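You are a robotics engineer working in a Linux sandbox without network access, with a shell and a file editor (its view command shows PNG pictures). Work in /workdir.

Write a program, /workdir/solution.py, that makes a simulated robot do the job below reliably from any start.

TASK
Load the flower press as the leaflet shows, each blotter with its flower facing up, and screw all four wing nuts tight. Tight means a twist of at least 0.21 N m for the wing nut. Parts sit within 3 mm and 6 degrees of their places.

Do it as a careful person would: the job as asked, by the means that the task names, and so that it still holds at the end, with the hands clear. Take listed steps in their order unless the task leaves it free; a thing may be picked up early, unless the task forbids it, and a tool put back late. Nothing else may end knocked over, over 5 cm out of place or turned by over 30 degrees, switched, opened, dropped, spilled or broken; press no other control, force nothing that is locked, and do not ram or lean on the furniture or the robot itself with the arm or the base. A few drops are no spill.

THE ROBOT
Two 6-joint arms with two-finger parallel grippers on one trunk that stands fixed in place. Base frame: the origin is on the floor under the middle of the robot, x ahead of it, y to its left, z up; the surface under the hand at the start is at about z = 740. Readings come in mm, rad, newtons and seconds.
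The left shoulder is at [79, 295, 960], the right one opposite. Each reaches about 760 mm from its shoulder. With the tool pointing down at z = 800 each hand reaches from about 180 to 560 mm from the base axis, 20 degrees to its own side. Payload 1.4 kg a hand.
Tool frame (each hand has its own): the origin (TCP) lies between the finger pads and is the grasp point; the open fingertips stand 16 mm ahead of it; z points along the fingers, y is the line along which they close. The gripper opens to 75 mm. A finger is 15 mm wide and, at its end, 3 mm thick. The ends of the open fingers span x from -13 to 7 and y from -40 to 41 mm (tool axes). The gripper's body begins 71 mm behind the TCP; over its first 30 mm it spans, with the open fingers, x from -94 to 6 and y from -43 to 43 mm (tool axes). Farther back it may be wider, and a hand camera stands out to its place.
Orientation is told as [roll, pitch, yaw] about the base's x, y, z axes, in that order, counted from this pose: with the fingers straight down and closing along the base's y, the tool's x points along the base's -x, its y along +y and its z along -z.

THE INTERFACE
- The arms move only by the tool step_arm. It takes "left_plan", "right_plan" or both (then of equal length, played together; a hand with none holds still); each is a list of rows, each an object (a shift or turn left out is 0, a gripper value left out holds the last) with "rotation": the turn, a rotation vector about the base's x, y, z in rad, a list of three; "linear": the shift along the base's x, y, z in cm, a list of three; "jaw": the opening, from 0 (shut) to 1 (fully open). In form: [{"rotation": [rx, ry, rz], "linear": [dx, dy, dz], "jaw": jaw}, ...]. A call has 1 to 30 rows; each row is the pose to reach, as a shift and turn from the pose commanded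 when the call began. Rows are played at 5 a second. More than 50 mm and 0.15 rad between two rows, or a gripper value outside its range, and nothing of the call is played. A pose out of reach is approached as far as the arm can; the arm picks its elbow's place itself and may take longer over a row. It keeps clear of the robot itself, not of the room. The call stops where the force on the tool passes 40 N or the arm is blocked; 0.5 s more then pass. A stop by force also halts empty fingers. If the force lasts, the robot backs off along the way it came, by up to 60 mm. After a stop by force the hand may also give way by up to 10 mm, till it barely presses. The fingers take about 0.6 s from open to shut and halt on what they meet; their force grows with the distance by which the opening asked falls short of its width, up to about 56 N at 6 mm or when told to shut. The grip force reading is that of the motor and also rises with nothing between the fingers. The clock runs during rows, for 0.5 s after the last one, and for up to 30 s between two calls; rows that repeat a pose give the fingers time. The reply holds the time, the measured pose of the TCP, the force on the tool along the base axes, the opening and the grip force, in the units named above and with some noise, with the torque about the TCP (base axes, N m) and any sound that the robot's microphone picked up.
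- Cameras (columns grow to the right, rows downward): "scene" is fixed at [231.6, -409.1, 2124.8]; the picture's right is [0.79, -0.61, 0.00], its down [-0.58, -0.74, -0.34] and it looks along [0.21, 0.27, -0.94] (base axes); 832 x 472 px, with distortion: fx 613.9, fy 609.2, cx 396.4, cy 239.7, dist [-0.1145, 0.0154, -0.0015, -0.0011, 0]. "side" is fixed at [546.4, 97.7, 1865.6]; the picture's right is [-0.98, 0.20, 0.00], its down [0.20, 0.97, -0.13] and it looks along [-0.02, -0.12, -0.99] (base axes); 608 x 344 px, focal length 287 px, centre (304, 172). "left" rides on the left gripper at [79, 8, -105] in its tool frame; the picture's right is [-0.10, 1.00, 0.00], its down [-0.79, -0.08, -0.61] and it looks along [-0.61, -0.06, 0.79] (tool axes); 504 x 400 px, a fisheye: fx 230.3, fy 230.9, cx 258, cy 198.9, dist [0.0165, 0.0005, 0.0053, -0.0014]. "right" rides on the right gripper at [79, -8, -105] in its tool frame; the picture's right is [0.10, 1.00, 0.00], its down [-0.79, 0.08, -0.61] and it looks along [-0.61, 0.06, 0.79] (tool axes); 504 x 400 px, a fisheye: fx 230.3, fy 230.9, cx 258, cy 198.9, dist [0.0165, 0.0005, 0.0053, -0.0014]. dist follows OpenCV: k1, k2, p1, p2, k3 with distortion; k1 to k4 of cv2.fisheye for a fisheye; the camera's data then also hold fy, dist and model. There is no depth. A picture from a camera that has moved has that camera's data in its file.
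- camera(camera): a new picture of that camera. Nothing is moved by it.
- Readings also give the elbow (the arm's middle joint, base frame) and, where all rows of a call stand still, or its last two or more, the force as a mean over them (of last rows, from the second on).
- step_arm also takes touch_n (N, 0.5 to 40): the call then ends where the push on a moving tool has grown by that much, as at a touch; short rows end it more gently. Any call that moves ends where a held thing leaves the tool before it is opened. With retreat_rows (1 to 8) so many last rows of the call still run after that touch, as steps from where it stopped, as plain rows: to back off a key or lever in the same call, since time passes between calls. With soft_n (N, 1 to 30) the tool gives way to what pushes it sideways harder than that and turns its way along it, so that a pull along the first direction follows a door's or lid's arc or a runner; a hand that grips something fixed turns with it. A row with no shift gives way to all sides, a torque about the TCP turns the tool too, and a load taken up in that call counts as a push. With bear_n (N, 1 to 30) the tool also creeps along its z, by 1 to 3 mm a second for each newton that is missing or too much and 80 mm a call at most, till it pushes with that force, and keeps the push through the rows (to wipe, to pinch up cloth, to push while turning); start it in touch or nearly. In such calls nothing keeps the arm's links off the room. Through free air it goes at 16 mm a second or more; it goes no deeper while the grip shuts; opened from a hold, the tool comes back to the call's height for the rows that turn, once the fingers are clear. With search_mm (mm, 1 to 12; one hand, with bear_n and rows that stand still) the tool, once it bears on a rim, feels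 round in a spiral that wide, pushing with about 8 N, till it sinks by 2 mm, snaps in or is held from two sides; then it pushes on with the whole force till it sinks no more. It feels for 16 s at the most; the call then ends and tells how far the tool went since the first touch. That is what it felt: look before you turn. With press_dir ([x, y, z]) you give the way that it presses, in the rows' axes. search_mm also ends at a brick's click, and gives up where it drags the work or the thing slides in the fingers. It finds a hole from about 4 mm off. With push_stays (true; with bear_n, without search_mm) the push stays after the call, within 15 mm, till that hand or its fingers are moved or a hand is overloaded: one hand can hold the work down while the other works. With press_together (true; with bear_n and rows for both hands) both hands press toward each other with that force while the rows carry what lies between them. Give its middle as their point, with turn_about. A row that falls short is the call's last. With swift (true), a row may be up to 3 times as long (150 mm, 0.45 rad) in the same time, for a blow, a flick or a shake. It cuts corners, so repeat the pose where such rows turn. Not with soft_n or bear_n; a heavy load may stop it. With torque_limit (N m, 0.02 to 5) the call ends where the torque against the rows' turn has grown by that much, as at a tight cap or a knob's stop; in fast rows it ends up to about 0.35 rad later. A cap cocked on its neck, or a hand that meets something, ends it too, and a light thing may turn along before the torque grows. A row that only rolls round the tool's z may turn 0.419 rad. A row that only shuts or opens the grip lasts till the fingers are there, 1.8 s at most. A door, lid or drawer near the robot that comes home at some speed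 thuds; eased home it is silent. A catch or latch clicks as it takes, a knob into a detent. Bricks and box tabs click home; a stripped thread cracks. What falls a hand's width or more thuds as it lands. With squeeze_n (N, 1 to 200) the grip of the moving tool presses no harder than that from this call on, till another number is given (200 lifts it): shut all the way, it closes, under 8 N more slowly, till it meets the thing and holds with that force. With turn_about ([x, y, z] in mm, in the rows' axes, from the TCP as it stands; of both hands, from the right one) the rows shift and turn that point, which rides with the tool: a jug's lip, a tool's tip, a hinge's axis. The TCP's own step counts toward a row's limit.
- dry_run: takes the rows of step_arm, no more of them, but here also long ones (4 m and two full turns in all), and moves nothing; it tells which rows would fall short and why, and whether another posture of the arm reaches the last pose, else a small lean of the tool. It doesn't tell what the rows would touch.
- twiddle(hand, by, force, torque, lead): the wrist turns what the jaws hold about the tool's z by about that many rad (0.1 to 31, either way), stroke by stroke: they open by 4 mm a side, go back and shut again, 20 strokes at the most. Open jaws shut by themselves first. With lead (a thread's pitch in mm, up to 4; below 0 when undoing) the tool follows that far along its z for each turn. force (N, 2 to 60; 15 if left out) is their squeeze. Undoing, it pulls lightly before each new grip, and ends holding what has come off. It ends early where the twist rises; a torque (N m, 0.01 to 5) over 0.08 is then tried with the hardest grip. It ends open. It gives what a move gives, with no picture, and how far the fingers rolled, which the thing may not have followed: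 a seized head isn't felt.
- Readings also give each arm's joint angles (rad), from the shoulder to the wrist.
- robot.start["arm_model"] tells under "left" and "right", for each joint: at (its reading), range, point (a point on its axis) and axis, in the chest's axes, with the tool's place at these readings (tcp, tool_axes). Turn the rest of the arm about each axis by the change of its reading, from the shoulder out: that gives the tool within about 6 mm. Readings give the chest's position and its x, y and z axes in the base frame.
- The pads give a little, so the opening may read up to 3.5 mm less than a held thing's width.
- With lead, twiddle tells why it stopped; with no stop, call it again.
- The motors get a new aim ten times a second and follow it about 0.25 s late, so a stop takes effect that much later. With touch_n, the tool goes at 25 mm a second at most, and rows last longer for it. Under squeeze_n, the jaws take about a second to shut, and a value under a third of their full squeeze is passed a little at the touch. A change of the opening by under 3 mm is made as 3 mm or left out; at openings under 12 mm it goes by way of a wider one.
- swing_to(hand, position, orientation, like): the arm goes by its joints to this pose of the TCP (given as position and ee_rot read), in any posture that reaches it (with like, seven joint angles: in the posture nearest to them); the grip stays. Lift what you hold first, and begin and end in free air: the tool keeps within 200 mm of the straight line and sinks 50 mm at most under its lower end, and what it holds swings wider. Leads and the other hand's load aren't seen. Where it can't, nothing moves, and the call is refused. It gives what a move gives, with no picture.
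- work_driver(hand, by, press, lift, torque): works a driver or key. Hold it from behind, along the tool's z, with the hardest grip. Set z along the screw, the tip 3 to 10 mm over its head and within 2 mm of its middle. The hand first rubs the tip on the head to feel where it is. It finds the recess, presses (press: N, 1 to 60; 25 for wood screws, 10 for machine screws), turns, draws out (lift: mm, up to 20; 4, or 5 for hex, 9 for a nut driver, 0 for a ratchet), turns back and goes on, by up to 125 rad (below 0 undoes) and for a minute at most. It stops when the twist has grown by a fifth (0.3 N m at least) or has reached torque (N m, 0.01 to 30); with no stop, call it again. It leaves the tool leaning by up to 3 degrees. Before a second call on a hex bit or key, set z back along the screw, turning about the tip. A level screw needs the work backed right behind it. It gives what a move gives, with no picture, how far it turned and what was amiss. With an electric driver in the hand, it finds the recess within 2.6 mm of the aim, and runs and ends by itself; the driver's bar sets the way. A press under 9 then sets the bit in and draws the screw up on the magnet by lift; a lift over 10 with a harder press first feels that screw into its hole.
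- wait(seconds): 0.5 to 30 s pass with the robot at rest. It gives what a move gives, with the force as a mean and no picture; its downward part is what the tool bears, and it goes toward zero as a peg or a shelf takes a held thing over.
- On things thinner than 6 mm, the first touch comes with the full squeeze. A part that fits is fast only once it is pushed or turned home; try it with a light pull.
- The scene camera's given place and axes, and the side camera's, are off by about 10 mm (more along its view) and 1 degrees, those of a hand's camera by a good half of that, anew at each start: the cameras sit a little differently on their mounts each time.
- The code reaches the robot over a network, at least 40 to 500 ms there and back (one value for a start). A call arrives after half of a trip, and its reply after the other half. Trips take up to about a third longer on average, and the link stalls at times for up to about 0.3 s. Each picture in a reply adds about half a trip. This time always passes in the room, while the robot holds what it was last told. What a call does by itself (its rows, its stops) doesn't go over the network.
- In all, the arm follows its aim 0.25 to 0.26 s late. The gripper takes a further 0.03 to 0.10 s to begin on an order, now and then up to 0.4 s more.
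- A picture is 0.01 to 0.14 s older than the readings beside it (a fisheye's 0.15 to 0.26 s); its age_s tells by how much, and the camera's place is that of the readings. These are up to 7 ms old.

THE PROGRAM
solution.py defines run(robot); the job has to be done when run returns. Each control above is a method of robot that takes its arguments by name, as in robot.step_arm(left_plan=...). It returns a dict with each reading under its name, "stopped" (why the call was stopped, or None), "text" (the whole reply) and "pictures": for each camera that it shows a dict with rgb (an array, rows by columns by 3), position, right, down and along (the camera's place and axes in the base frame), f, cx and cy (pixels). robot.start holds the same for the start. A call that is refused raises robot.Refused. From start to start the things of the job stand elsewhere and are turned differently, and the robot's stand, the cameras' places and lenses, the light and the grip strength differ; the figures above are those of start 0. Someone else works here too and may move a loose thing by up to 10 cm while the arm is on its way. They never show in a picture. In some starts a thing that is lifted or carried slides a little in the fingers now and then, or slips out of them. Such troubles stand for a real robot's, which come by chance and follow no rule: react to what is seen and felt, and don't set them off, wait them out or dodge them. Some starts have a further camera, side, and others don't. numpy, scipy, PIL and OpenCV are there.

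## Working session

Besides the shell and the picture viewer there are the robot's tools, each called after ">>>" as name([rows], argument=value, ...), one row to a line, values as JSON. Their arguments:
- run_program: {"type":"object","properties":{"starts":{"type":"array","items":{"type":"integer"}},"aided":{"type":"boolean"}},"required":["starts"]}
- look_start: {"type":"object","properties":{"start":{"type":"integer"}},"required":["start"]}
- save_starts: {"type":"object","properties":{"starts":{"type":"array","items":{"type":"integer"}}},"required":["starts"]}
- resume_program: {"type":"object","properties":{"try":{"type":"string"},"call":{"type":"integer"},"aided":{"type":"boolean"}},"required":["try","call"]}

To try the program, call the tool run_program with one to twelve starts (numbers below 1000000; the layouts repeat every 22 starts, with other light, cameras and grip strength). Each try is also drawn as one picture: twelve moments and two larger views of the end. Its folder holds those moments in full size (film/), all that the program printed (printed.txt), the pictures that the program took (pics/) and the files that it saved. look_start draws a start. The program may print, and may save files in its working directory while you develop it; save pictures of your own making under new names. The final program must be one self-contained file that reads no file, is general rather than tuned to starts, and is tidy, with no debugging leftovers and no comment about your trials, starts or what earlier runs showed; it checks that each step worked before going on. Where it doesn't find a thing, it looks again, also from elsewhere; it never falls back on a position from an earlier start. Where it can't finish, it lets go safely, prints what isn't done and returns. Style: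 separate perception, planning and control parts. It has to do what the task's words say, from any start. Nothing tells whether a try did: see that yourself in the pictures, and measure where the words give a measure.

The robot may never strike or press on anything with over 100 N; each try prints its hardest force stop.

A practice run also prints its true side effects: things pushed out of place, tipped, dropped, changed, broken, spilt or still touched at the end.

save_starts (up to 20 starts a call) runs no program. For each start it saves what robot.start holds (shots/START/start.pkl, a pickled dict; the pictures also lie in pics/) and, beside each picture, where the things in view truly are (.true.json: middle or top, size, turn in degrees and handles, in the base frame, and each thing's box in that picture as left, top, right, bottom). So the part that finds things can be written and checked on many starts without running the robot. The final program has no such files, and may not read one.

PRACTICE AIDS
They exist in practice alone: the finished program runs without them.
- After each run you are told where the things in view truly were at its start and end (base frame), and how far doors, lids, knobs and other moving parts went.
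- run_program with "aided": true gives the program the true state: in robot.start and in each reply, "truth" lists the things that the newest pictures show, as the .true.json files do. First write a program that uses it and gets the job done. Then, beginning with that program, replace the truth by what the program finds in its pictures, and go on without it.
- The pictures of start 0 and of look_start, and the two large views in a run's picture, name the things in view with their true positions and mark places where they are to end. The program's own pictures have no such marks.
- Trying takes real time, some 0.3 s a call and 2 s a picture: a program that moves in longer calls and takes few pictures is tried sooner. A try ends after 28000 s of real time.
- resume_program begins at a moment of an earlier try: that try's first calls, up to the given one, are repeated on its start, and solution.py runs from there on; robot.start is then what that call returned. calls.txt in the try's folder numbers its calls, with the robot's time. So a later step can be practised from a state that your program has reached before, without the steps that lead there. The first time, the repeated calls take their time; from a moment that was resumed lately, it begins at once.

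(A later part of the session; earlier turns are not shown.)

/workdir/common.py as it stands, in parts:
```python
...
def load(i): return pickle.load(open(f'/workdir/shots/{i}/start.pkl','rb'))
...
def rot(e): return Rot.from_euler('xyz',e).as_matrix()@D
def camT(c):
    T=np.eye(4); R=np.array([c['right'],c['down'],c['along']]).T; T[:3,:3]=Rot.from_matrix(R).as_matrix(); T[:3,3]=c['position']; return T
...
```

View /workdir/v/a.png

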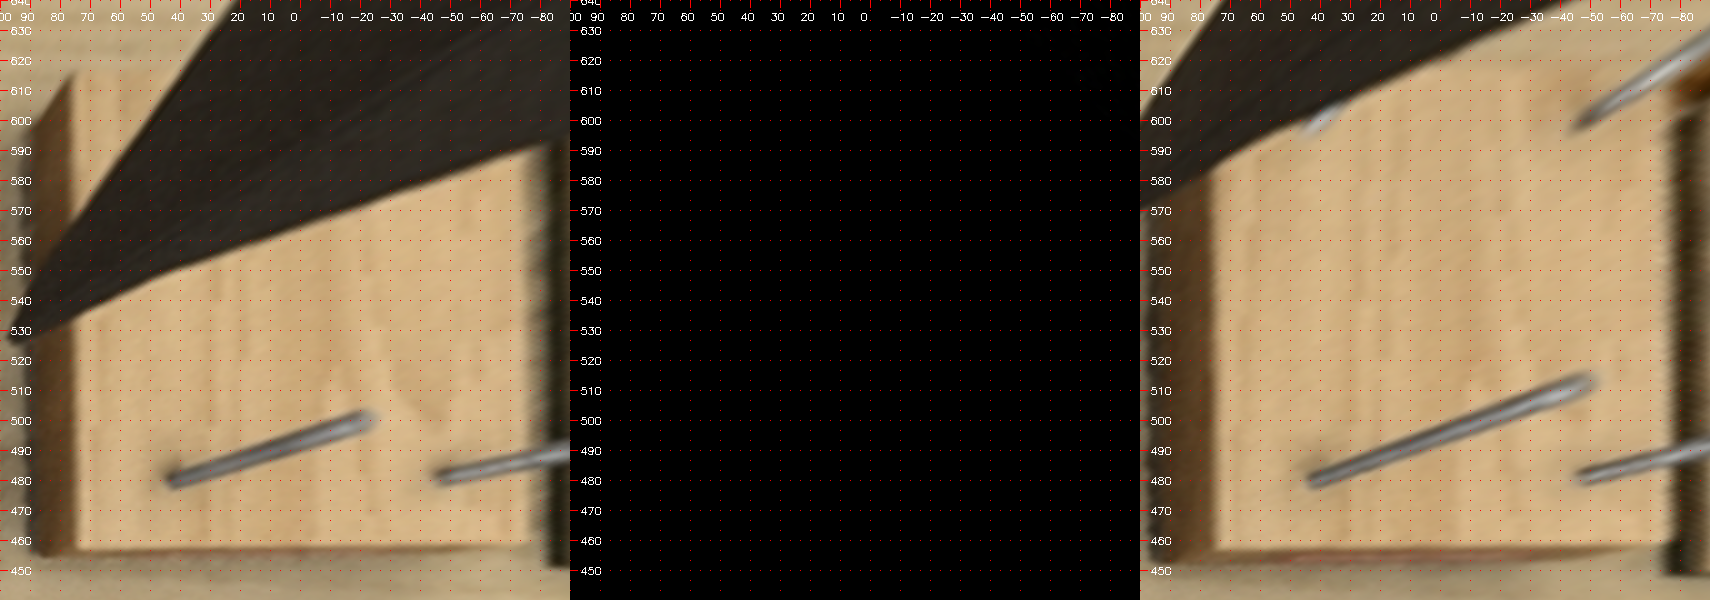

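```bash
mkdir -p /workdir/src; cd /workdir; cat > src/p0_geometry.py <<'E'
"""Load the flower press as its leaflet shows and screw the four wing nuts tight.

Lengths are in mm and angles in rad, in the robot's base frame unless said otherwise.
A pose is a 4 x 4 matrix; a twist is a shift followed by a rotation vector.
"""
import itertools

import cv2
import numpy as np
from scipy import ndimage
from scipy.spatial.transform import Rotation

# ======================================================================================
# Geometry
# ======================================================================================

UP = np.array([0.0, 0.0, 1.0])
TOOL_DOWN = np.diag([-1.0, 1.0, -1.0])


def unit(vectors):
    vectors = np.asarray(vectors, float)
    return vectors / np.maximum(np.linalg.norm(vectors, axis=-1, keepdims=True), 1e-12)


def turn(rotation_vector):
    return cv2.Rodrigues(np.asarray(rotation_vector, float))[0]


def turn_between(first, second):
    """Rotation vector, in the outer axes, that takes the first matrix to the second."""
    return Rotation.from_matrix(second[:3, :3] @ first[:3, :3].T).as_rotvec()


def make_pose(position, rotation=np.eye(3)):
    pose = np.eye(4)
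    pose[:3, :3], pose[:3, 3] = rotation, position
    return pose


def level_pose(x, y, z, yaw):
    return make_pose([x, y, z], turn(UP * yaw))


def inverse(pose):
    return make_pose(-pose[:3, :3].T @ pose[:3, 3], pose[:3, :3].T)


def apply(pose, points):
    return np.asarray(points, float) @ pose[:3, :3].T + pose[:3, 3]


def shifted(pose, shift):
    return make_pose(pose[:3, 3] + shift, pose[:3, :3])


def nudged(pose, twist):
    """The pose shifted, and turned about its own origin."""
    return make_pose(pose[:3, 3] + twist[:3], turn(twist[3:]) @ pose[:3, :3])


def swung(pose, pivot, rotation_vector):
    rotation = turn(rotation_vector)
    return make_pose(pivot + rotation @ (pose[:3, 3] - pivot), rotation @ pose[:3, :3])


def twist_between(first, second):
    return np.r_[second[:3, 3] - first[:3, 3], turn_between(first, second)]


def yaw_of(pose):
    return np.arctan2(pose[1, 0], pose[0, 0])


def lean_of(pose):
    """Angle between the pose's z axis and the upward direction."""
    return np.arccos(np.clip(pose[2, 2], -1, 1))


def wrap(angle, period=2 * np.pi):
    return (angle + period / 2) % period - period / 2


def spread(across, height, lean, yaw):
    """Covariance of a twist from its standard deviations."""
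    return np.diag(np.square([across, across, height, lean, lean, yaw]))


def box(x, y, z):
    """A box, as its low and its high corner, from its three ranges."""
    return np.sort(np.array([x, y, z], float), axis=1).T


def first_hits(origin, directions, boxes):
    """Distance along each ray to the nearest of the boxes (inf where it meets none)."""
    slowness = 1 / np.where(np.abs(directions) < 1e-9, 1e-9, directions)[:, None]
    low, high = (boxes[:, 0] - origin) * slowness, (boxes[:, 1] - origin) * slowness
    enter, leave = np.minimum(low, high).max(2), np.maximum(low, high).min(2)
    return np.where((enter < leave) & (enter > 0), enter, np.inf).min(1)


def box_distances(points, boxes):
    """Signed distance from each point to the nearest of the boxes."""
    outside = np.maximum(boxes[:, 0] - points[:, None], points[:, None] - boxes[:, 1])
    return (np.linalg.norm(np.maximum(outside, 0), axis=2) + np.minimum(outside.max(2), 0)).min(1)


E
cat > src/p1_model.py <<'E'
# ======================================================================================
# The kit and the hand: shapes, colours and the leaflet's recipe
# ======================================================================================

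TABLE_Z = 740.0
PLATE_LENGTH, PLATE_WIDTH, HOLE_X, HOLE_RADIUS = 140.0, 46.0, 58.0, 3.75
THICKNESS = {"felt": 6.0, "board": 12.0, "yellow": 4.0, "pink": 4.0, "purple": 4.0, "blue": 4.0,
             "washer": 2.0}
BASE_LENGTH, BASE_WIDTH, BASE_HEIGHT = 160.0, 150.0, 20.0
STUD_Y, STUD_RADIUS, STUD_TOP = 45.0, 3.0, 68.0
WASHER_RADIUS, WASHER_BORE = 9.0, 3.5
TRAY_X, TRAY_Y, TRAY_RIM, TRAY_FLOOR, TRAY_HEIGHT, TRAY_REST = 80.0, 188.0, 5.0, 5.0, 8.0, 13.0
SMALL_PARTS_Y, FIRST_PLATE_Y, PLATE_PITCH = -163.0, -108.0, 66.0
WASHER_PEGS_X, NUT_PEGS_X = (-20.0, 20.0), (-60.0, 60.0)

# Colours as multiples of the table's, which cancels the light and the camera's cast.
COLOURS = {"felt": (0.62, 0.68, 0.80), "board": (0.64, 0.50, 0.47), "yellow": (1.15, 1.23, 1.00),
           "pink": (1.10, 1.00, 1.28), "purple": (0.85, 0.82, 1.25), "blue": (0.80, 1.03, 1.42),
           "wood": (1.07, 1.02, 0.93), "lining": (0.27, 0.38, 0.42), "steel": (0.65, 0.70, 0.82),
           "washer": (0.80, 0.60, 0.30), "finger": (0.22, 0.24, 0.27)}

# A finger at levels along the tool's z: x of its back, and its thickness. Its front is flat.
FINGER_Z = np.array([16.0, 13.0, 8.0, 0.0, -10.0, -20.0, -30.0, -40.0, -50.0, -60.0, -70.0])
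FINGER_BACK = np.array([-4.0, -6.6, -11.4, -17.9, -24.0, -29.8, -35.2, -41.0, -47.0, -53.0, -59.0])
FINGER_THICKNESS = np.array([2.5, 3.5, 4.4, 5.8, 7.5, 11.3, 15.4, 19.9, 22.8, 25.4, 26.0])
FINGER_FRONT, FINGER_TIP, FULL_OPENING = 6.8, 16.0, 75.0


class Edges:
    """Points on the borders of flat faces, each with the way out of its face and that face's normal."""

    def __init__(self, points, outward, normal, colour, needs_wall=False, needs_drop=False):
        self.points, self.outward = np.asarray(points, float), np.asarray(outward, float)
        self.normal, self.colour = np.asarray(normal, float), colour
        self.needs_wall, self.needs_drop = needs_wall, needs_drop

    @classmethod
    def rectangle(cls, half_x, half_y, z, colour, sense=1, step=5.0, **options):
        points, outward = [], []
        for axis, (reach, span) in enumerate([(half_x, half_y), (half_y, half_x)]):
            for side, along in itertools.product((-1, 1), np.linspace(2.5 - span, span - 2.5, int(2 * span / step))):
                points.append([side * reach, along, z] if axis == 0 else [along, side * reach, z])
                outward.append(np.eye(3)[axis] * side * sense)
        return cls(points, outward, UP, colour, **options)

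    @classmethod
    def circle(cls, x, z, radius, colour, sense=1, count=12):
        angles = np.arange(count) * 2 * np.pi / count
        ring = np.stack([np.cos(angles), np.sin(angles), 0 * angles], 1)
        return cls(ring * radius + [x, 0, z], ring * sense, UP, colour)


def stud_tip(stack, end):
    """Tip of a stud in the base's frame; stack is +1 for the left one, end +1 for the far one."""
    return np.array([end * HOLE_X, stack * STUD_Y, STUD_TOP])


STUDS = list(itertools.product((1, -1), (1, -1)))


def shape_of(kind):
    """Boxes and edges of a thing. Trays and the base have their origin on the table, the rest in the middle."""
    if kind == "tray":
        x, y, z = TRAY_X + TRAY_RIM, TRAY_Y + TRAY_RIM, (0, TRAY_HEIGHT)
        boxes = [box((-x, x), (-y, y), (0, TRAY_FLOOR))]
        boxes += [box((s * TRAY_X, s * x), (-y, y), z) for s in (-1, 1)]
        boxes += [box((-x, x), (s * TRAY_Y, s * y), z) for s in (-1, 1)]
        boxes += [box((peg - 2, peg + 2), (SMALL_PARTS_Y - 2, SMALL_PARTS_Y + 2), (0, TRAY_REST + 2))
                  for peg in WASHER_PEGS_X + NUT_PEGS_X]
        boxes += [box((peg - 10, peg + 10), (SMALL_PARTS_Y - 3, SMALL_PARTS_Y + 3), (0, TRAY_REST))
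                  for peg in WASHER_PEGS_X]
        edges = [Edges.rectangle(TRAY_X, TRAY_Y, TRAY_HEIGHT, "wood", -1, 7.0),
                 Edges.rectangle(x, y, TRAY_HEIGHT, "wood", 1, 7.0, needs_wall=True)]
    elif kind == "base":
        x, y = BASE_LENGTH / 2, BASE_WIDTH / 2
        boxes = [box((-x, x), (-y, y), (0, BASE_HEIGHT))]
        boxes += [box(tip[0] + np.array([-2, 2]), tip[1] + np.array([-2, 2]), (BASE_HEIGHT, STUD_TOP))
                  for tip in itertools.starmap(stud_tip, STUDS)]
        edges = [Edges.rectangle(x, y, BASE_HEIGHT, "wood", step=4.0)]
    elif kind == "washer":
        z = THICKNESS[kind] / 2
        boxes = [box((-7.5, 7.5), (-4.5, 4.5), (-z, z)), box((-4.5, 4.5), (-7.5, 7.5), (-z, z))]
        edges = [Edges.circle(0, z, WASHER_RADIUS, kind, count=32)]
    elif kind == "nut":
        boxes = [box((-6, 6), (-6, 6), (-8, 0)), box((-1.5, 1.5), (-16, 16), (-4, 8))]
        edges = []
    else:
        x, y, z = PLATE_LENGTH / 2, PLATE_WIDTH / 2, THICKNESS[kind] / 2
        boxes = [box((-x, x), (-y, y), (-z, z))]
        edges = [Edges.rectangle(x, y, z, kind, step=4.0)]
        edges += [Edges.circle(end * HOLE_X, z, HOLE_RADIUS, kind, -1) for end in (-1, 1)]
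    return np.array(boxes), edges


def hand_boxes(opening):
    """Boxes, in the tool frame, that enclose the fingers and the gripper's body."""
    boxes = [box((-94, 7), (-52, 52), (-160, -68))]
    for side, level in itertools.product((-1, 1), range(len(FINGER_Z) - 1)):
        inner = side * opening / 2
        boxes.append(box((FINGER_BACK[level + 1], FINGER_FRONT), (inner, inner + side * FINGER_THICKNESS[level + 1]),
                         FINGER_Z[level:level + 2]))
    return np.array(boxes)


class Body:
    """A rigid thing, with its pose and how well that is known relative to what carries it."""

    def __init__(self, kind, pose, covariance, carrier=None):
        self.kind, self.pose, self.covariance = kind, pose, covariance
        self.carrier = carrier
        self.boxes, self.edges = shape_of(kind)
        self.seen, self.support = 0, 0.0

    @property
    def position(self):
        return self.pose[:3, 3]

    def rides_on(self, other):
        return self.carrier is other or (isinstance(self.carrier, Body) and self.carrier.rides_on(other))


E
cat > src/p2_vision.py <<'E'
# ======================================================================================
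# Perception: pictures, and fitting the shapes to the edges in them
# ======================================================================================

class View:
    """A hand camera's fisheye picture together with the pose it was taken from."""

    def __init__(self, picture, pose):
        self.rgb = picture["rgb"].astype(np.float32)
        self.focal = np.array([picture["f"], picture["fy"]])
        self.centre = np.array([picture["cx"], picture["cy"]])
        self.distortion = np.r_[np.asarray(picture["dist"])[3::-1], 1.0]
        self.size = np.array(self.rgb.shape[1::-1])
        self.pose = pose
        self.table_colour = np.array([190.0, 170.0, 135.0])

    @property
    def eye(self):
        return self.pose[:3, 3]

    def project(self, points):
        local = (points - self.eye) @ self.pose[:3, :3]
        radius = np.maximum(np.hypot(local[..., 0], local[..., 1]), 1e-9)
        angle = np.arctan2(radius, local[..., 2])
        bent = np.where(angle < 1.5, angle * np.polyval(self.distortion, angle ** 2), 10.0)
        return self.centre + self.focal * local[..., :2] * (bent / radius)[..., None]

    def rays(self, pixels):
        flat = (pixels - self.centre) / self.focal
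        bent = np.maximum(np.linalg.norm(flat, axis=-1), 1e-9)
        angle = bent
        for _ in range(6):
            angle = bent / np.polyval(self.distortion, angle ** 2)
        local = np.concatenate([flat * (np.sin(angle) / bent)[..., None], np.cos(angle)[..., None]], -1)
        return local @ self.pose[:3, :3].T

    def sensitivity(self, points):
        """Pixels that each point moves per mm along each axis (points by 2 by 3)."""
        return (self.project(points[:, None] + 0.01 * np.eye(3)) - self.project(points)[:, None]).swapaxes(1, 2) / 0.01

    def shows(self, pixels, margin=4):
        within = ((pixels > margin) & (pixels < self.size - 1 - margin)).all(-1)
        return within & (np.linalg.norm((pixels - self.centre) / self.focal, axis=-1) < 1.09)

    def sample(self, pixels, image=None):
        """The image's values at a two-dimensional array of pixel places."""
        places = pixels.astype(np.float32)
        return cv2.remap(self.rgb if image is None else image, places[..., 0], places[..., 1], cv2.INTER_CUBIC,
                         borderMode=cv2.BORDER_REPLICATE)

    def likeness(self, colours, name, tolerance=1.0):
        """How well colours match a named one, from 0 to 1; brightness may differ more than hue."""
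        gap = np.log(np.maximum(colours, 0) + 12) - np.log(self.table_colour * COLOURS[name] + 12)
        brightness = gap.mean(-1)
        hue = np.linalg.norm(gap - brightness[..., None], axis=-1)
        return np.exp(-0.5 * ((hue / (0.11 * tolerance)) ** 2 + (brightness / (0.4 * tolerance)) ** 2))


def unhidden(view, points, blockers):
    """Which points the camera sees past the blockers, each given as a pose and boxes."""
    reach = np.linalg.norm(points - view.eye, axis=1)
    directions = (points - view.eye) / reach[:, None]
    free = np.ones(len(points), bool)
    for pose, boxes in blockers:
        free &= first_hits(apply(inverse(pose), view.eye), directions @ pose[:3, :3], boxes) > reach - 0.6
    return free


class Probes:
    """Places where the model expects an edge in a picture, and the edges found near each of them."""

    CANDIDATES = 4

    def __init__(self, view, points, outward, tangent, colours, owners):
        self.view, self.points, self.colours, self.owners = view, points, colours, owners
        self.pixels = view.project(points)
        sensitivity = view.sensitivity(points)
        along = np.einsum("nij,nj->ni", sensitivity, tangent)
        self.along = unit(along)
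        across = self.along[:, ::-1] * [1, -1]
        self.across = across * np.sign(np.einsum("ni,nij,nj->n", across, sensitivity, outward))[:, None]
        self.gain = np.einsum("ni,nij->nj", self.across, sensitivity)
        self.weight = np.clip(np.linalg.norm(along, axis=1), 0.2, 1.0)
        self.offsets = self.quality = None

    def motion(self, pivot):
        """Pixels that each edge moves outward per unit of a twist about the pivot."""
        return np.hstack([self.gain, np.cross(self.points - pivot, self.gain)])

    def search(self, reach):
        """Finds the best steps from each face's own colour to another within so many pixels."""
        steps = np.arange(-reach - 2.5, reach + 2.51, 0.5)
        line = self.pixels[:, None] + self.across[:, None] * steps[:, None]
        profile = np.mean([self.view.sample(line + self.along[:, None] * side) for side in (-1.0, 0.0, 1.0)], 0)
        slope = np.linalg.norm(profile[:, 6:-4] - profile[:, 4:-6], axis=2)
        inside, outside = (profile[:, :-10] + profile[:, 2:-8]) / 2, (profile[:, 8:-2] + profile[:, 10:]) / 2
        contrast = np.linalg.norm(inside - outside, axis=2) / (np.linalg.norm(inside + outside, axis=2) / 2 + 60)
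        quality = np.zeros_like(slope)
        for name in set(self.colours):
            rows = self.colours == name
            tolerance = 1.7 if name in ("steel", "washer", "finger") else 1.0
            within, beyond = (self.view.likeness(side[rows], name, tolerance) for side in (inside, outside))
            quality[rows] = np.sqrt(within) * np.clip(0.6 + 2 * (within - beyond), 0.05, 1)
        quality *= np.clip((contrast - 0.03) / 0.15, 0, 1)
        before, after = np.roll(slope, 1, 1), np.roll(slope, -1, 1)
        quality *= (slope > before) & (slope >= after) & (slope > 0.4 * ndimage.maximum_filter1d(slope, 9, axis=1))
        quality[:, [0, -1]] = 0
        places = steps[5:-5] + 0.25 * (before - after) / np.minimum(before + after - 2 * slope, -1e-6)
        best = np.argsort(-quality, axis=1)[:, :self.CANDIDATES]
        self.quality = np.take_along_axis(quality, best, 1)
        self.offsets = np.where(self.quality > 0, np.take_along_axis(places, best, 1), 0)
        return self

    def match(self, predicted, scale, rows=slice(None)):
        """For predicted offsets: the offset of the best edge near each, and how much it counts."""
        offsets = self.offsets[rows]
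        weights = self.quality[rows] / (1 + ((offsets - predicted[..., None]) / scale) ** 2) ** 2
        best = weights.argmax(-1)
        return offsets[np.arange(len(offsets)), best], weights.max(-1) * self.weight[rows]

    def best_twist(self, rows, motion, covariance, starts=96):
        """The twist that lays most of the chosen edges on found ones, tried from many starting guesses."""
        motion, stiffness = motion[rows], np.linalg.inv(covariance)
        twists = 1.2 * np.random.default_rng(0).standard_normal((starts, 6)) @ np.linalg.cholesky(covariance).T
        twists[0] = 0
        for scale in (8, 6, 4, 3, 2, 1.5, 1.2, 1):
            targets, weights = self.match(twists @ motion.T, scale, rows)
            weighted = (weights / scale ** 2)[:, None] * motion.T
            twists = np.linalg.solve(weighted @ motion + stiffness, weighted @ targets[..., None])[..., 0]
        scores = self.match(twists @ motion.T, 1.5, rows)[1].sum(1)
        return twists[np.argmax(scores - 0.5 * np.einsum("si,ij,sj->s", twists, stiffness, twists))]


def expected_edges(view, body):
    """Points, outward ways, tangents and colour of the body's edges that face the camera."""
    rotation = body.pose[:3, :3]
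    for edges in body.edges:
        points, outward, normal = apply(body.pose, edges.points), edges.outward @ rotation.T, rotation @ edges.normal
        toward = unit(view.eye - points)
        keep = toward @ normal > 0.25
        if edges.needs_wall:
            keep &= (toward * outward).sum(1) > 0.3
        yield points[keep], outward[keep], np.cross(normal, outward[keep]), edges.colour
    if body.kind == "base":
        axis = rotation[:, 2]
        for stud, side in itertools.product(STUDS, (-1, 1)):
            line = apply(body.pose, stud_tip(*stud)) - np.arange(2.5, STUD_TOP - BASE_HEIGHT - 2, 3.0)[:, None] * axis
            sideways = np.cross(axis, unit(view.eye - line))
            keep = np.linalg.norm(sideways, axis=1) > 0.2
            outward = side * unit(sideways[keep])
            yield line[keep] + STUD_RADIUS * outward, outward, np.tile(axis, (len(outward), 1)), "steel"


def lay_probes(view, bodies, blockers, farthest=430.0):
    """Probes on all the visible edges of the bodies; None if there are hardly any."""
    parts = [(points, outward, tangent, np.full(len(points), colour, object), np.full(len(points), index))
             for index, body in enumerate(bodies) for points, outward, tangent, colour in expected_edges(view, body)]
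    if not parts:
        return None
    columns = [np.concatenate(column) for column in zip(*parts)]
    keep = view.shows(view.project(columns[0])) & (np.linalg.norm(columns[0] - view.eye, axis=1) < farthest)
    points, outward = columns[0][keep], columns[1][keep]
    lifted = points + unit(view.eye - points) * np.where(columns[3][keep] == "steel", 6.0, 0.0)[:, None]
    keep[keep] = unhidden(view, lifted - 1.2 * outward, blockers) & unhidden(view, lifted + 1.2 * outward, blockers)
    return Probes(view, *(column[keep] for column in columns)) if keep.sum() >= 8 else None


def finger_probes(view, opening):
    """Probes on the fingers' outlines, for a view whose pose is given in the tool frame."""
    levels = np.arange(15.0, -42.0, -1.5)
    back, thickness = (np.interp(-levels, -FINGER_Z, values) for values in (FINGER_BACK, FINGER_THICKNESS))
    points, outward, tangent = [], [], []
    for side in (-1, 1):
        inner = side * opening / 2
        for x, y, sense in ((back, inner + 0 * levels, -side), (FINGER_FRONT + 0 * levels, inner + side * thickness, side)):
            curve = np.stack([x, y, levels], 1)
            points.append(curve)
            tangent.append(unit(np.gradient(curve, axis=0)))
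            outward.append(np.tile([0.0, sense, 0.0], (len(curve), 1)))
        points.append(np.tile([FINGER_FRONT, inner + side * FINGER_THICKNESS[0] / 2, FINGER_TIP], (6, 1)))
        tangent.append(np.tile([0.0, 1.0, 0.0], (6, 1)))
        outward.append(np.tile(UP, (6, 1)))
    points = np.concatenate(points)
    return Probes(view, points, np.concatenate(outward), np.concatenate(tangent),
                  np.full(len(points), "finger", object), np.zeros(len(points), int))


def fit_mount(picture, opening, mount, covariance):
    """The camera's true pose in the tool frame, from the fingers' outlines; also its covariance and support."""
    view, prior, stiffness = View(picture, mount), mount, np.linalg.inv(covariance)
    view.table_colour = np.median(view.rgb[:view.size[1] // 4, view.size[0] // 4:-view.size[0] // 4], axis=(0, 1))
    probes = finger_probes(view, opening).search(30)
    view.pose = nudged(view.pose, probes.best_twist(slice(None), -probes.motion(view.eye), covariance))
    for scale in (3.0, 2.0, 1.0, 0.7, 0.7):
        probes = finger_probes(view, opening).search(6)
        motion = -probes.motion(view.eye)
        targets, weights = probes.match(np.zeros(len(motion)), scale)
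        information = motion.T * weights @ motion + stiffness
        pull = motion.T @ (weights * targets) + stiffness @ twist_between(view.pose, prior)
        view.pose = nudged(view.pose, np.linalg.solve(information, pull))
    return view.pose, np.linalg.inv(information), weights.mean()


E
cat > build.py <<'E'
import glob,sys
def source(pattern='p*'): return ''.join(open(f).read() for f in sorted(glob.glob(f'/workdir/src/{pattern}.py')))
if __name__=='__main__':
    s=source()
    open('/workdir/lib.py','w').write(s)
    if len(sys.argv)>1:
        extra=''.join('\n\n'+open(f).read() for f in sys.argv[1:] if f!='final')
        open('/workdir/solution.py','w').write(s.rstrip()+'\n'+extra)
E
python3 build.py; cat > b1.py <<'E'
import lib
from lib import *
import common as C, pickle
np.set_printoptions(precision=2,suppress=True,linewidth=200)
def given(S,h):
    return inverse(make_pose(S[h+'_position'],C.rot(S[h+'_ee_rot'])))@C.camT(S['pictures'][h])
cov=spread(5,5,.01,.01)
res={}
for i in range(40):
    S=C.load(i)
    for h in('left','right'):
        m0=given(S,h); m,c,sup=fit_mount(S['pictures'][h],S[h+'_width'],m0,cov); res[i,h]=(m,m0,sup)
A=np.array([np.r_[twist_between(v[1],v[0])*[1,1,1,57,57,57],v[2]] for v in res.values()]); print(A[:18]); print(A[::2].mean(0),A[1::2].mean(0),A.std(0),np.sort(A[:,6])[:10]); print(np.sqrt(np.diag(c)))
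for st in (0,8):
  S,log=pickle.load(open(f'runs/005_start{st}/log.pkl','rb'))
  for h in('left','right'):
    m0=given(S,h)
    for w in (34,46,60,75):
        A=np.array([np.r_[twist_between(m0,(o:=fit_mount(L['pic'],L['r'][h+'_width'],m0,cov))[0])*[1,1,1,57,57,57],o[2]] for L in log if L['h']==h and abs(L['r'][h+'_width']-w)<2])
        if len(A): print(st,h,w,len(A),np.median(A,0),A.std(0))
E
time python3 b1.py
```

```text
[[ -7.15   2.36   4.78   0.12   0.01  -0.21   0.65]
 [ -3.43   7.49   5.41  -0.09   0.11  -0.27   0.63]
 [ -2.96   2.92   6.42  -0.11   0.51   0.22   0.59]
 [  2.45   5.9   -6.18  -0.35   0.28   0.02   0.72]
 [ -1.81  12.22  -3.47   0.31  -0.34  -0.32   0.6 ]
 [ -4.3    6.72  10.78   0.17   0.42  -0.31   0.64]
 [ -0.63  -2.51  -8.41   0.13   0.07  -0.14   0.76]
 [ -6.64   4.9    5.67  -0.76  -0.22  -0.01   0.71]
 [ -0.94   1.24   6.19  -0.41   0.03   0.54   0.7 ]
 [ -1.27   0.27   2.72  -0.26   0.02   0.02   0.73]
 [ -3.17  -0.88  -3.64   0.16   0.43   0.     0.68]
 [ -1.34   1.41   4.03   0.35   0.48  -0.41   0.73]
 [ -0.53  -2.9   -0.58   0.49   0.01  -0.25   0.5 ]
 [  0.81   0.43  -4.79  -0.34   0.1   -0.07   0.56]
 [  7.55   1.47  -1.26  -0.49   0.18   0.25   0.59]
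 [  0.9   -4.4   -2.26  -0.18  -0.04   0.06   0.6 ]
 [ -1.47  -2.65  -7.37   0.24  -0.1    0.02   0.52]
 [ 13.91   5.54 -11.14   0.19  -0.04  -0.28   0.65]]
[-1.83  1.03  0.95 -0.05  0.04  0.12  0.63] [-0.76  1.23  1.42 -0.21  0.1  -0.11  0.65] [4.94 3.51 6.19 0.28 0.27 0.26 0.07] [0.43 0.47 0.49 0.49 0.5  0.51 0.52 0.52 0.53 0.53]
[0.48 1.15 0.61 0.   0.   0.01]
0 left 34 12 [-7.23  2.1   5.    0.03  0.01 -0.34  0.55] [0.32 0.18 0.63 0.04 0.09 0.09 0.07]
0 left 46 10 [-7.24  2.86  5.05  0.17  0.03  0.03  0.59] [0.14 0.16 0.14 0.04 0.06 0.08 0.04]
0 left 60 4 [-7.37  2.85  4.8   0.12  0.08  0.05  0.6 ] [0.09 0.21 0.23 0.09 0.07 0.07 0.1 ]
0 left 75 11 [-7.06  2.77  4.81  0.16 -0.07 -0.05  0.6 ] [0.11 0.36 0.1  0.09 0.07 0.12 0.09]
0 right 34 6 [-4.09  7.73  6.87 -0.05  0.14 -0.21  0.5 ] [0.35 0.37 0.84 0.07 0.07 0.23 0.02]
0 right 46 8 [-4.07  7.56  6.81 -0.15  0.22 -0.22  0.57] [0.14 0.16 0.22 0.07 0.07 0.05 0.03]
0 right 60 16 [-3.56  7.53  5.98 -0.09  0.06 -0.26  0.67] [0.08 0.17 0.16 0.02 0.04 0.08 0.03]
0 right 75 13 [-3.21  7.6   5.33 -0.09  0.06 -0.21  0.54] [0.08 0.13 0.25 0.03 0.06 0.05 0.19]
8 left 34 12 [-2.37 -2.92 -5.72  0.17 -0.02 -0.15  0.52] [0.28 0.22 0.59 0.06 0.07 0.1  0.08]
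8 left 46 10 [-2.22 -2.41 -6.11  0.27  0.03  0.08  0.59] [0.14 0.23 0.19 0.04 0.07 0.12 0.04]
8 left 60 4 [-1.97 -2.08 -6.68  0.27 -0.02  0.26  0.69] [0.03 0.07 0.23 0.02 0.04 0.03 0.04]
8 left 75 11 [-1.3  -2.69 -7.3   0.2  -0.2   0.05  0.62] [0.05 0.26 0.09 0.03 0.03 0.12 0.14]
8 right 34 6 [11.89  6.13 -8.32  0.31  0.15 -0.17  0.5 ] [0.45 0.12 0.98 0.08 0.13 0.1  0.04]
8 right 46 8 [12.81  6.2  -8.86  0.16 -0.12 -0.05  0.53] [0.27 0.26 0.37 0.08 0.23 0.14 0.05]
8 right 60 16 [ 13.4    5.78 -10.36   0.22   0.03  -0.23   0.66] [0.15 0.28 0.25 0.03 0.03 0.12 0.04]
8 right 75 13 [ 14.     5.45 -11.15   0.17  -0.07  -0.3    0.69] [0.11 0.17 0.08 0.03 0.06 0.06 0.13]
real	0m9.951s
user	0m7.839s
sys	0m0.559s
```

```bash
cd /workdir; python3 - <<'E'
s=open('src/p2_vision.py').read()
i=s.index('def fit_mount')
s=s[:i]+'''def fit_mount(shots, nominal):
    """The camera's true pose in the tool frame, from (picture, opening) shots of the empty fingers."""
    covariance = spread(7.0, 7.0, 0.008, 0.008)
    stiffness = np.linalg.inv(covariance)
    views = [View(picture, nominal) for picture, _ in shots]
    for view in views:
        view.table_colour = np.median(view.rgb[:view.size[1] // 4, view.size[0] // 4:-view.size[0] // 4], axis=(0, 1))
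    probes = finger_probes(views[0], shots[0][1]).search(30)
    mount, swelling = nudged(nominal, probes.best_twist(slice(None), -probes.motion(views[0].eye), covariance)), 0.0
    for scale in (4.0, 3.0, 2.0, 1.0, 0.7, 0.7):
        information, pull, support = np.zeros((7, 7)), np.zeros(7), []
        information[:6, :6], pull[:6] = stiffness, stiffness @ twist_between(mount, nominal)
        information[6, 6] = 4.0
        for view, (_, opening) in zip(views, shots):
            view.pose = mount
            probes = finger_probes(view, opening).search(8)
            motion = np.c_[-probes.motion(view.eye), np.ones(len(probes.points))]
            targets, weights = probes.match(np.full(len(motion), swelling), scale)
            information += motion.T * weights @ motion
            pull += motion.T @ (weights * targets)
            support.append(weights.mean())
        step = np.linalg.solve(information, pull)
        mount, swelling = nudged(mount, step[:6]), step[6]
    return mount, np.mean(support)


'''
open('src/p2_vision.py','w').write(s)
E
python3 build.py; cat > b2.py <<'E'
import lib
from lib import *
import common as C, pickle
np.set_printoptions(precision=2,suppress=True,linewidth=200)
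def given(S,h):
    return inverse(make_pose(S[h+'_position'],C.rot(S[h+'_ee_rot'])))@C.camT(S['pictures'][h])
sets=[]
for st in (0,6,8):
  S,log=pickle.load(open(f'runs/005_start{st}/log.pkl','rb'))
  for h in('left','right'):
    shots=[]
    for w in (75,60,46,34): shots+=[(L['pic'],L['r'][h+'_width']) for L in log if L['h']==h and abs(L['r'][h+'_width']-w)<2][:4]
    sets.append((shots,given(S,h)))
  del log
for i in range(40):
    S=C.load(i)
    for h in('left','right'): sets.append(([(S['pictures'][h],S[h+'_width'])],given(S,h)))
def getg(): return np.r_[lib.FINGER_BACK,lib.FINGER_THICKNESS,lib.FINGER_FRONT]
def setg(g): n=len(FINGER_Z); lib.FINGER_BACK=g[:n]; lib.FINGER_THICKNESS=g[n:2*n]; lib.FINGER_FRONT=g[-1]
for it in range(4):
    g=getg(); ng=len(g); Hs=np.eye(ng)*1.0; b=np.zeros(ng); M=[]
    for shots,m0 in sets:
        m,sup=fit_mount(shots,m0); A=np.zeros((ng+7,ng+7)); bb=np.zeros(ng+7)
        for pic,w in shots:
            v=View(pic,m); v.table_colour=np.median(v.rgb[:100,126:-126],axis=(0,1)); p=finger_probes(v,w).search(4); t,wt=p.match(np.zeros(len(p.points)),1.0)
            Jg=[]
            for a in range(ng):
                gg=g.copy(); gg[a]+=0.01; setg(gg); Jg.append(((finger_probes(v,w).points-p.points)*p.gain).sum(1)/0.01)
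            setg(g); J=np.c_[np.array(Jg).T,-p.motion(v.eye),np.ones(len(t))]; A+=J.T*wt@J; bb+=J.T@(wt*t)
        K=np.linalg.inv(spread(5,5,.008,.008)); A[ng:ng+6,ng:ng+6]+=K; bb[ng:ng+6]+=K@twist_between(m,m0); A[-1,-1]+=4
        Ai=np.linalg.inv(A[ng:,ng:]); Hs+=A[:ng,:ng]-A[:ng,ng:]@Ai@A[ng:,:ng]; b+=bb[:ng]-A[:ng,ng:]@Ai@bb[ng:]
        M.append(np.r_[twist_between(m0,m)*[1,1,1,57,57,57],sup,(Ai@bb[ng:])[-1]])
    Hs[-1,-1]+=1e3
    g=g+np.linalg.solve(Hs,b); setg(g); M=np.array(M); print(g[:11],g[11:22],g[-1]); print('   ',M.mean(0),M.std(0))
print(M[:6])
for shots,m0 in sets[:6]:
    for k in range(3): print(twist_between(m0,fit_mount(shots[k::4],m0)[0])*[1,1,1,57,57,57],end=' ')
    print()
E
time python3 b2.py
```

```text
[ -5.    -7.72 -12.47 -18.74 -24.83 -31.07 -36.74 -43.27 -47.12 -53.   -59.  ] [ 2.64  3.38  4.23  5.64  7.33 11.23 15.43 19.6  23.12 25.4  26.  ] 6.815079823790064
    [-1.11  1.25  0.64 -0.1   0.03  0.01  0.65 -0.12] [5.13 3.65 6.32 0.28 0.22 0.21 0.07 0.1 ]
[ -5.55  -8.11 -12.9  -19.05 -25.18 -31.62 -37.58 -44.81 -47.23 -53.   -59.  ] [ 2.62  3.31  4.16  5.57  7.25 11.17 15.37 19.51 23.31 25.4  26.  ] 6.8256056028659815
    [-1.42  1.24  1.21 -0.1   0.01  0.01  0.67 -0.19] [5.1  3.65 6.31 0.28 0.22 0.22 0.08 0.09]
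[ -5.75  -8.25 -13.09 -19.17 -25.31 -31.82 -38.01 -45.61 -47.33 -53.   -59.  ] [ 2.6   3.28  4.13  5.54  7.22 11.14 15.34 19.48 23.46 25.4  26.  ] 6.833596217880204
    [-1.59  1.24  1.43 -0.1   0.02  0.01  0.68 -0.22] [5.08 3.64 6.3  0.28 0.23 0.23 0.09 0.1 ]
[ -5.84  -8.29 -13.14 -19.2  -25.35 -31.87 -38.2  -45.94 -47.46 -53.   -59.  ] [ 2.59  3.27  4.11  5.53  7.21 11.14 15.33 19.47 23.54 25.4  26.  ] 6.840261608988788
    [-1.67  1.23  1.53 -0.1   0.03  0.01  0.69 -0.24] [5.07 3.64 6.3  0.28 0.23 0.23 0.09 0.1 ]
[[ -7.66   2.43   5.33   0.09  -0.05  -0.15   0.58  -0.31]
 [ -4.2    7.75   6.38  -0.06   0.09  -0.17   0.52  -0.31]
 [ -1.24  -3.29   0.56   0.37  -0.08  -0.36   0.58  -0.29]
 [  0.31   0.42  -4.52  -0.4   -0.    -0.05   0.47  -0.32]
 [ -2.2   -2.33  -6.6    0.29  -0.15   0.12   0.62  -0.33]
 [ 13.32   6.97 -10.38   0.44  -0.15   0.17   0.56  -0.26]]
[-7.67  2.4   5.21  0.08 -0.03 -0.16] [-7.65  2.42  5.49  0.1  -0.08 -0.16] [-7.7   2.5   5.45  0.1  -0.04 -0.11] 
[-4.08  7.84  6.43 -0.03  0.04 -0.14] [-4.32  7.75  6.45 -0.08  0.15 -0.16] [-4.24  7.75  6.52 -0.06  0.08 -0.17] 
[-1.2  -3.26  0.45  0.36 -0.07 -0.34] [-1.36 -3.27  0.67  0.39 -0.04 -0.35] [-1.33 -3.21  0.75  0.37 -0.07 -0.3 ] 
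[ 0.36  0.53 -4.27 -0.35 -0.05 -0.04] [ 0.24  0.57 -4.57 -0.35  0.07 -0.  ] [ 0.11  0.55 -4.17 -0.39  0.05 -0.01] 
[-2.19 -2.4  -6.68  0.29 -0.13  0.07] [-2.24 -2.47 -6.37  0.24 -0.16  0.08] [-2.29 -2.34 -6.45  0.27 -0.11  0.13] 
[ 13.19   6.7  -10.24   0.41  -0.1    0.08] [ 13.33   6.76 -10.31   0.4   -0.17   0.11] [ 13.18   6.76 -10.29   0.4   -0.1    0.1 ] 
real	0m28.505s
user	0m27.153s
sys	0m0.453s
```

```bash
cd /workdir; python3 - <<'E'
s=open('src/p1_model.py').read()
import re
s=re.sub(r'FINGER_BACK = .*','FINGER_BACK = np.array([-5.8, -8.3, -13.1, -19.2, -25.4, -31.9, -38.2, -45.9, -52.0, -58.0, -64.0])',s)
s=re.sub(r'FINGER_THICKNESS = .*','FINGER_THICKNESS = np.array([2.6, 3.3, 4.1, 5.5, 7.2, 11.1, 15.3, 19.5, 23.5, 25.4, 26.0])',s)
open('src/p1_model.py','w').write(s)
E
cat > src/p3_scene.py <<'E'
class Scene:
    """All the things found so far. A thing is carried by the table (None), another thing or a hand."""

    def __init__(self):
        self.bodies = []

    def add(self, *arguments):
        self.bodies.append(Body(*arguments))
        return self.bodies[-1]

    def of_kind(self, *kinds):
        return [body for body in self.bodies if body.kind in kinds]

    def move(self, body, pose):
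        """Sets a body's pose; what rides on it goes along."""
        change = pose @ inverse(body.pose)
        for other in self.bodies:
            if other is body or other.rides_on(body):
                other.pose = change @ other.pose

    def blockers(self, hand_shape=None):
        return [(body.pose, body.boxes) for body in self.bodies] + ([hand_shape] if hand_shape else [])

    def measure_table(self, view, hand_shape):
        """Sets the view's reference colour from the bare table in it."""
        across = np.arange(-260.0, 261.0, 13.0)
        points = np.stack(np.meshgrid(view.eye[0] + 60 + across, view.eye[1] + across, [TABLE_Z]), -1).reshape(-1, 3)
        points = points[view.shows(view.project(points))]
        points = points[unhidden(view, points + UP, self.blockers(hand_shape))]
        colours = view.sample(view.project(points)[None])[0] if len(points) else np.zeros((0, 3))
        woody = (colours[:, 0] > colours[:, 2] * 0.95) & (colours[:, 1] > 70)
        if woody.sum() > 20:
            view.table_colour = np.median(colours[woody], axis=0)

    def fit(self, view, covariance, hand, doubtful=()):
        """Refines the view's pose and the bodies' poses together, and notes how well each body is borne out.

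        The doubtful bodies are first sought one by one over their whole uncertainty.
        Returns the covariance of the view's pose, or None if the picture shows too little.
        """
        prior_view, priors = view.pose, {body: np.zeros(6) for body in self.bodies}

        def probes_for(bodies, reach):
            probes = lay_probes(view, bodies, self.blockers(hand.shape_at(view.pose)))
            return probes and probes.search(reach)

        def move_view(twist):
            before, view.pose = view.pose, nudged(view.pose, twist)
            for body in self.bodies:
                if body.carrier is hand:
                    self.move(body, view.pose @ inverse(before) @ body.pose)

        def move_body(body, twist):
            self.move(body, nudged(body.pose, twist))
            priors[body] -= twist

        def reach_of(uncertainty):
            deviations = np.sqrt(np.diag(uncertainty))
            return int(np.clip(3 * (1.6 * deviations[:3].max() + 200 * deviations[3:].max()), 6, 45))

        self.measure_table(view, hand.shape_at(view.pose))
        steady = [body for body in self.bodies
                  if not body.rides_on(hand) and not any(body is other or body.rides_on(other) for other in doubtful)]
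        probes = probes_for(steady, reach_of(covariance))
        if probes:
            move_view(probes.best_twist(slice(None), -probes.motion(view.eye), covariance))
        for body in doubtful:
            probes = probes_for([other for other in self.bodies if other is body or other.rides_on(body)],
                                reach_of(body.covariance))
            if probes:
                move_body(body, probes.best_twist(slice(None), probes.motion(body.position), body.covariance))

        for round_number, scale in enumerate((2.0, 1.3, 0.9, 0.7, 0.7)):
            if round_number in (0, 1, 3):
                probes = probes_for(self.bodies, 5)
                if not probes:
                    return None
                owners = [self.bodies[index] for index in np.unique(probes.owners)]
                active = [body for body in self.bodies if any(other is body or other.rides_on(body) for other in owners)]
                predicted = np.zeros(len(probes.points))
            rides = lambda carrier: np.array([body is carrier or body.rides_on(carrier) for body in self.bodies])[probes.owners]
            motion = np.hstack([-probes.motion(view.eye) * ~rides(hand)[:, None]] +
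                               [probes.motion(body.position) * rides(body)[:, None] for body in active])
            targets, weights = probes.match(predicted, scale)
            information = motion.T * weights @ motion
            pull = motion.T @ (weights * (targets - predicted))
            beliefs = [(covariance, twist_between(view.pose, prior_view))] + [(b.covariance, priors[b]) for b in active]
            for index, (uncertainty, offset) in enumerate(beliefs):
                block, stiffness = slice(6 * index, 6 * index + 6), np.linalg.inv(uncertainty)
                information[block, block] += stiffness
                pull[block] += stiffness @ offset
            step = np.linalg.solve(information, pull)
            predicted = predicted + motion @ step
            move_view(step[:6])
            for body, twist in zip(active, step[6:].reshape(-1, 6)):
                move_body(body, twist)

        posterior = np.linalg.inv(information)
        weights = probes.match(predicted, 1.5)[1]
        for index, body in enumerate(self.bodies):
            mine = probes.owners == index
            body.seen = probes.weight[mine].sum()
            body.support = weights[mine].sum() / max(body.seen, 1e-9)
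        for index, body in enumerate(active, 1):
            body.covariance = posterior[6 * index:6 * index + 6, 6 * index:6 * index + 6]
        view.probes, view.weights, view.residuals = probes, weights, targets - predicted
        return posterior[:6, :6]


E
python3 build.py; cat > dev.py <<'E'
import lib
from lib import *
import common as C, pickle
np.set_printoptions(precision=2,suppress=True,linewidth=200)
def given(S,h):
    return inverse(make_pose(S[h+'_position'],C.rot(S[h+'_ee_rot'])))@C.camT(S['pictures'][h])
class FakeHand:
    def __init__(s,mount,w): s.mount=mount; s.w=w
    def shape_at(s,cam): return (cam@inverse(s.mount),hand_boxes(s.w))
def truth_scene(truth,loose=0.3):
    sc=Scene(); T0=[t for t in truth if t['size'][1]==140]
    for side in (1,-1):
        ts=sorted([t for t in T0 if t['centre'][1]*side>0],key=lambda t:t['centre'][1]*side); P=np.array([t['centre'][:2] for t in ts]); d=unit(P[-1]-P[0])
        c=P.mean(0)-d*(lib.FIRST_PLATE_Y+132); tr=sc.add('tray',level_pose(*c,740,np.arctan2(d[1],d[0])-np.pi/2),spread(loose,1e-3,1e-5,loose/150))
        for k,t in enumerate(ts):
            kind=t['name'].split()[0]; kind='board' if kind=='press' else kind
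            sc.add(kind,tr.pose@level_pose(0,lib.FIRST_PLATE_Y+66*k,13+THICKNESS[kind]/2,0),spread(.05,.02,2e-4,5e-4),tr)
        for x in (-20,20): sc.add('washer',tr.pose@level_pose(x,lib.SMALL_PARTS_Y,14,0),spread(.3,.02,2e-4,5e-4),tr)
    b=[t for t in truth if t['name']=='press base'][0]
    sc.add('base',level_pose(*b['centre'][:2],740,np.radians(b['yaw']+90)),spread(max(loose,.5),1e-3,1e-5,0.01))
    return sc
def draw(view,s=2.0):
    im=cv2.resize(view.rgb.astype(np.uint8)[...,::-1],None,fx=s,fy=s,interpolation=cv2.INTER_CUBIC)
    if hasattr(view,'probes'):
        for u,w in zip(view.project(view.probes.points),view.weights/view.probes.weight):
            cv2.circle(im,tuple((((u+.5)*s-.5)*8).round().astype(int).tolist()),8,(0,255,0) if w>0.4 else (0,200,255) if w>0.12 else (0,0,255),-1,cv2.LINE_AA,3)
    return im
def sheet(ims,n,name='v/a.png'):
    while len(ims)%n: ims.append(ims[0]*0)
    cv2.imwrite('/workdir/'+name,np.vstack([np.hstack(ims[i:i+n]) for i in range(0,len(ims),n)]))
E
cat > b3.py <<'E'
from dev import *
import time,copy
out={}
for st in (0,6,8):
  S,log=pickle.load(open(f'runs/005_start{st}/log.pkl','rb')); ims=[]; sc=truth_scene(S['truth'],0.5)
  for h in('left','right'):
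    m0=given(S,h); shots=[]
    for w in (75,60,46,34): shots+=[(L['pic'],L['r'][h+'_width']) for L in log if L['h']==h and abs(L['r'][h+'_width']-w)<2][:2]
    m,_=fit_mount(shots,m0); rec=[]
    for k,L in enumerate(log):
        if L['h']!=h: continue
        tool=make_pose(L['r'][h+'_position'],C.rot(L['r'][h+'_ee_rot'])); v=View(L['pic'],tool@m); t=time.time()
        c=sc.fit(v,spread(8,6,.03,.03),FakeHand(m,L['r'][h+'_width']))
        for b in sc.bodies:
            if b.carrier is None: b.covariance=b.covariance+spread(.05,1e-4,1e-6,3e-4)
        if c is None: continue
        tw=twist_between(tool,v.pose@inverse(m)); sup=v.weights.sum()/v.probes.weight.sum()
        if st==0 and k%6==0: print(k,tw*[1,1,1,57,57,57],round(sup,2),len(v.weights),np.sqrt(np.diag(c))*[1,1,1,57,57,57],round(time.time()-t,2))
        rec.append((k,v.pose,c,sup,L['r'],L['cmd']))
        if k in(3,11,20,63,75,100): ims.append(draw(v,1.3))
    out[st,h]=(m,m0,S['arm_model'][h],rec); print(st,h,np.sort([r[3] for r in rec])[[0,1,2,3,10,30]])
  out[st]=sc
  if st==0: sheet(ims,3)
pickle.dump(out,open('poses.pkl','wb'))
E
OMP_NUM_THREADS=1 python3 b3.py
```

```text
0 [-1.66 -1.31  2.18 -1.67 -0.83  1.39] 0.77 747 [0.7  0.78 0.47 0.08 0.13 0.15] 0.18
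6 [-4.28  2.12  4.37 -0.87  0.55  1.87] 0.42 643 [1.34 1.05 1.06 0.17 0.28 0.19] 0.17Traceback (most recent call last):
  File "/workdir/b3.py", line 21, in <module>
    out[st,h]=(m,m0,S['arm_model'][h],rec); print(st,h,np.sort([r[3] for r in rec])[[0,1,2,3,10,30]])
                                                       ~~~~~~~~~~~~~~~~~~~~~~~~~~~~^^^^^^^^^^^^^^^^^
IndexError: index 10 is out of bounds for axis 0 with size 9
```

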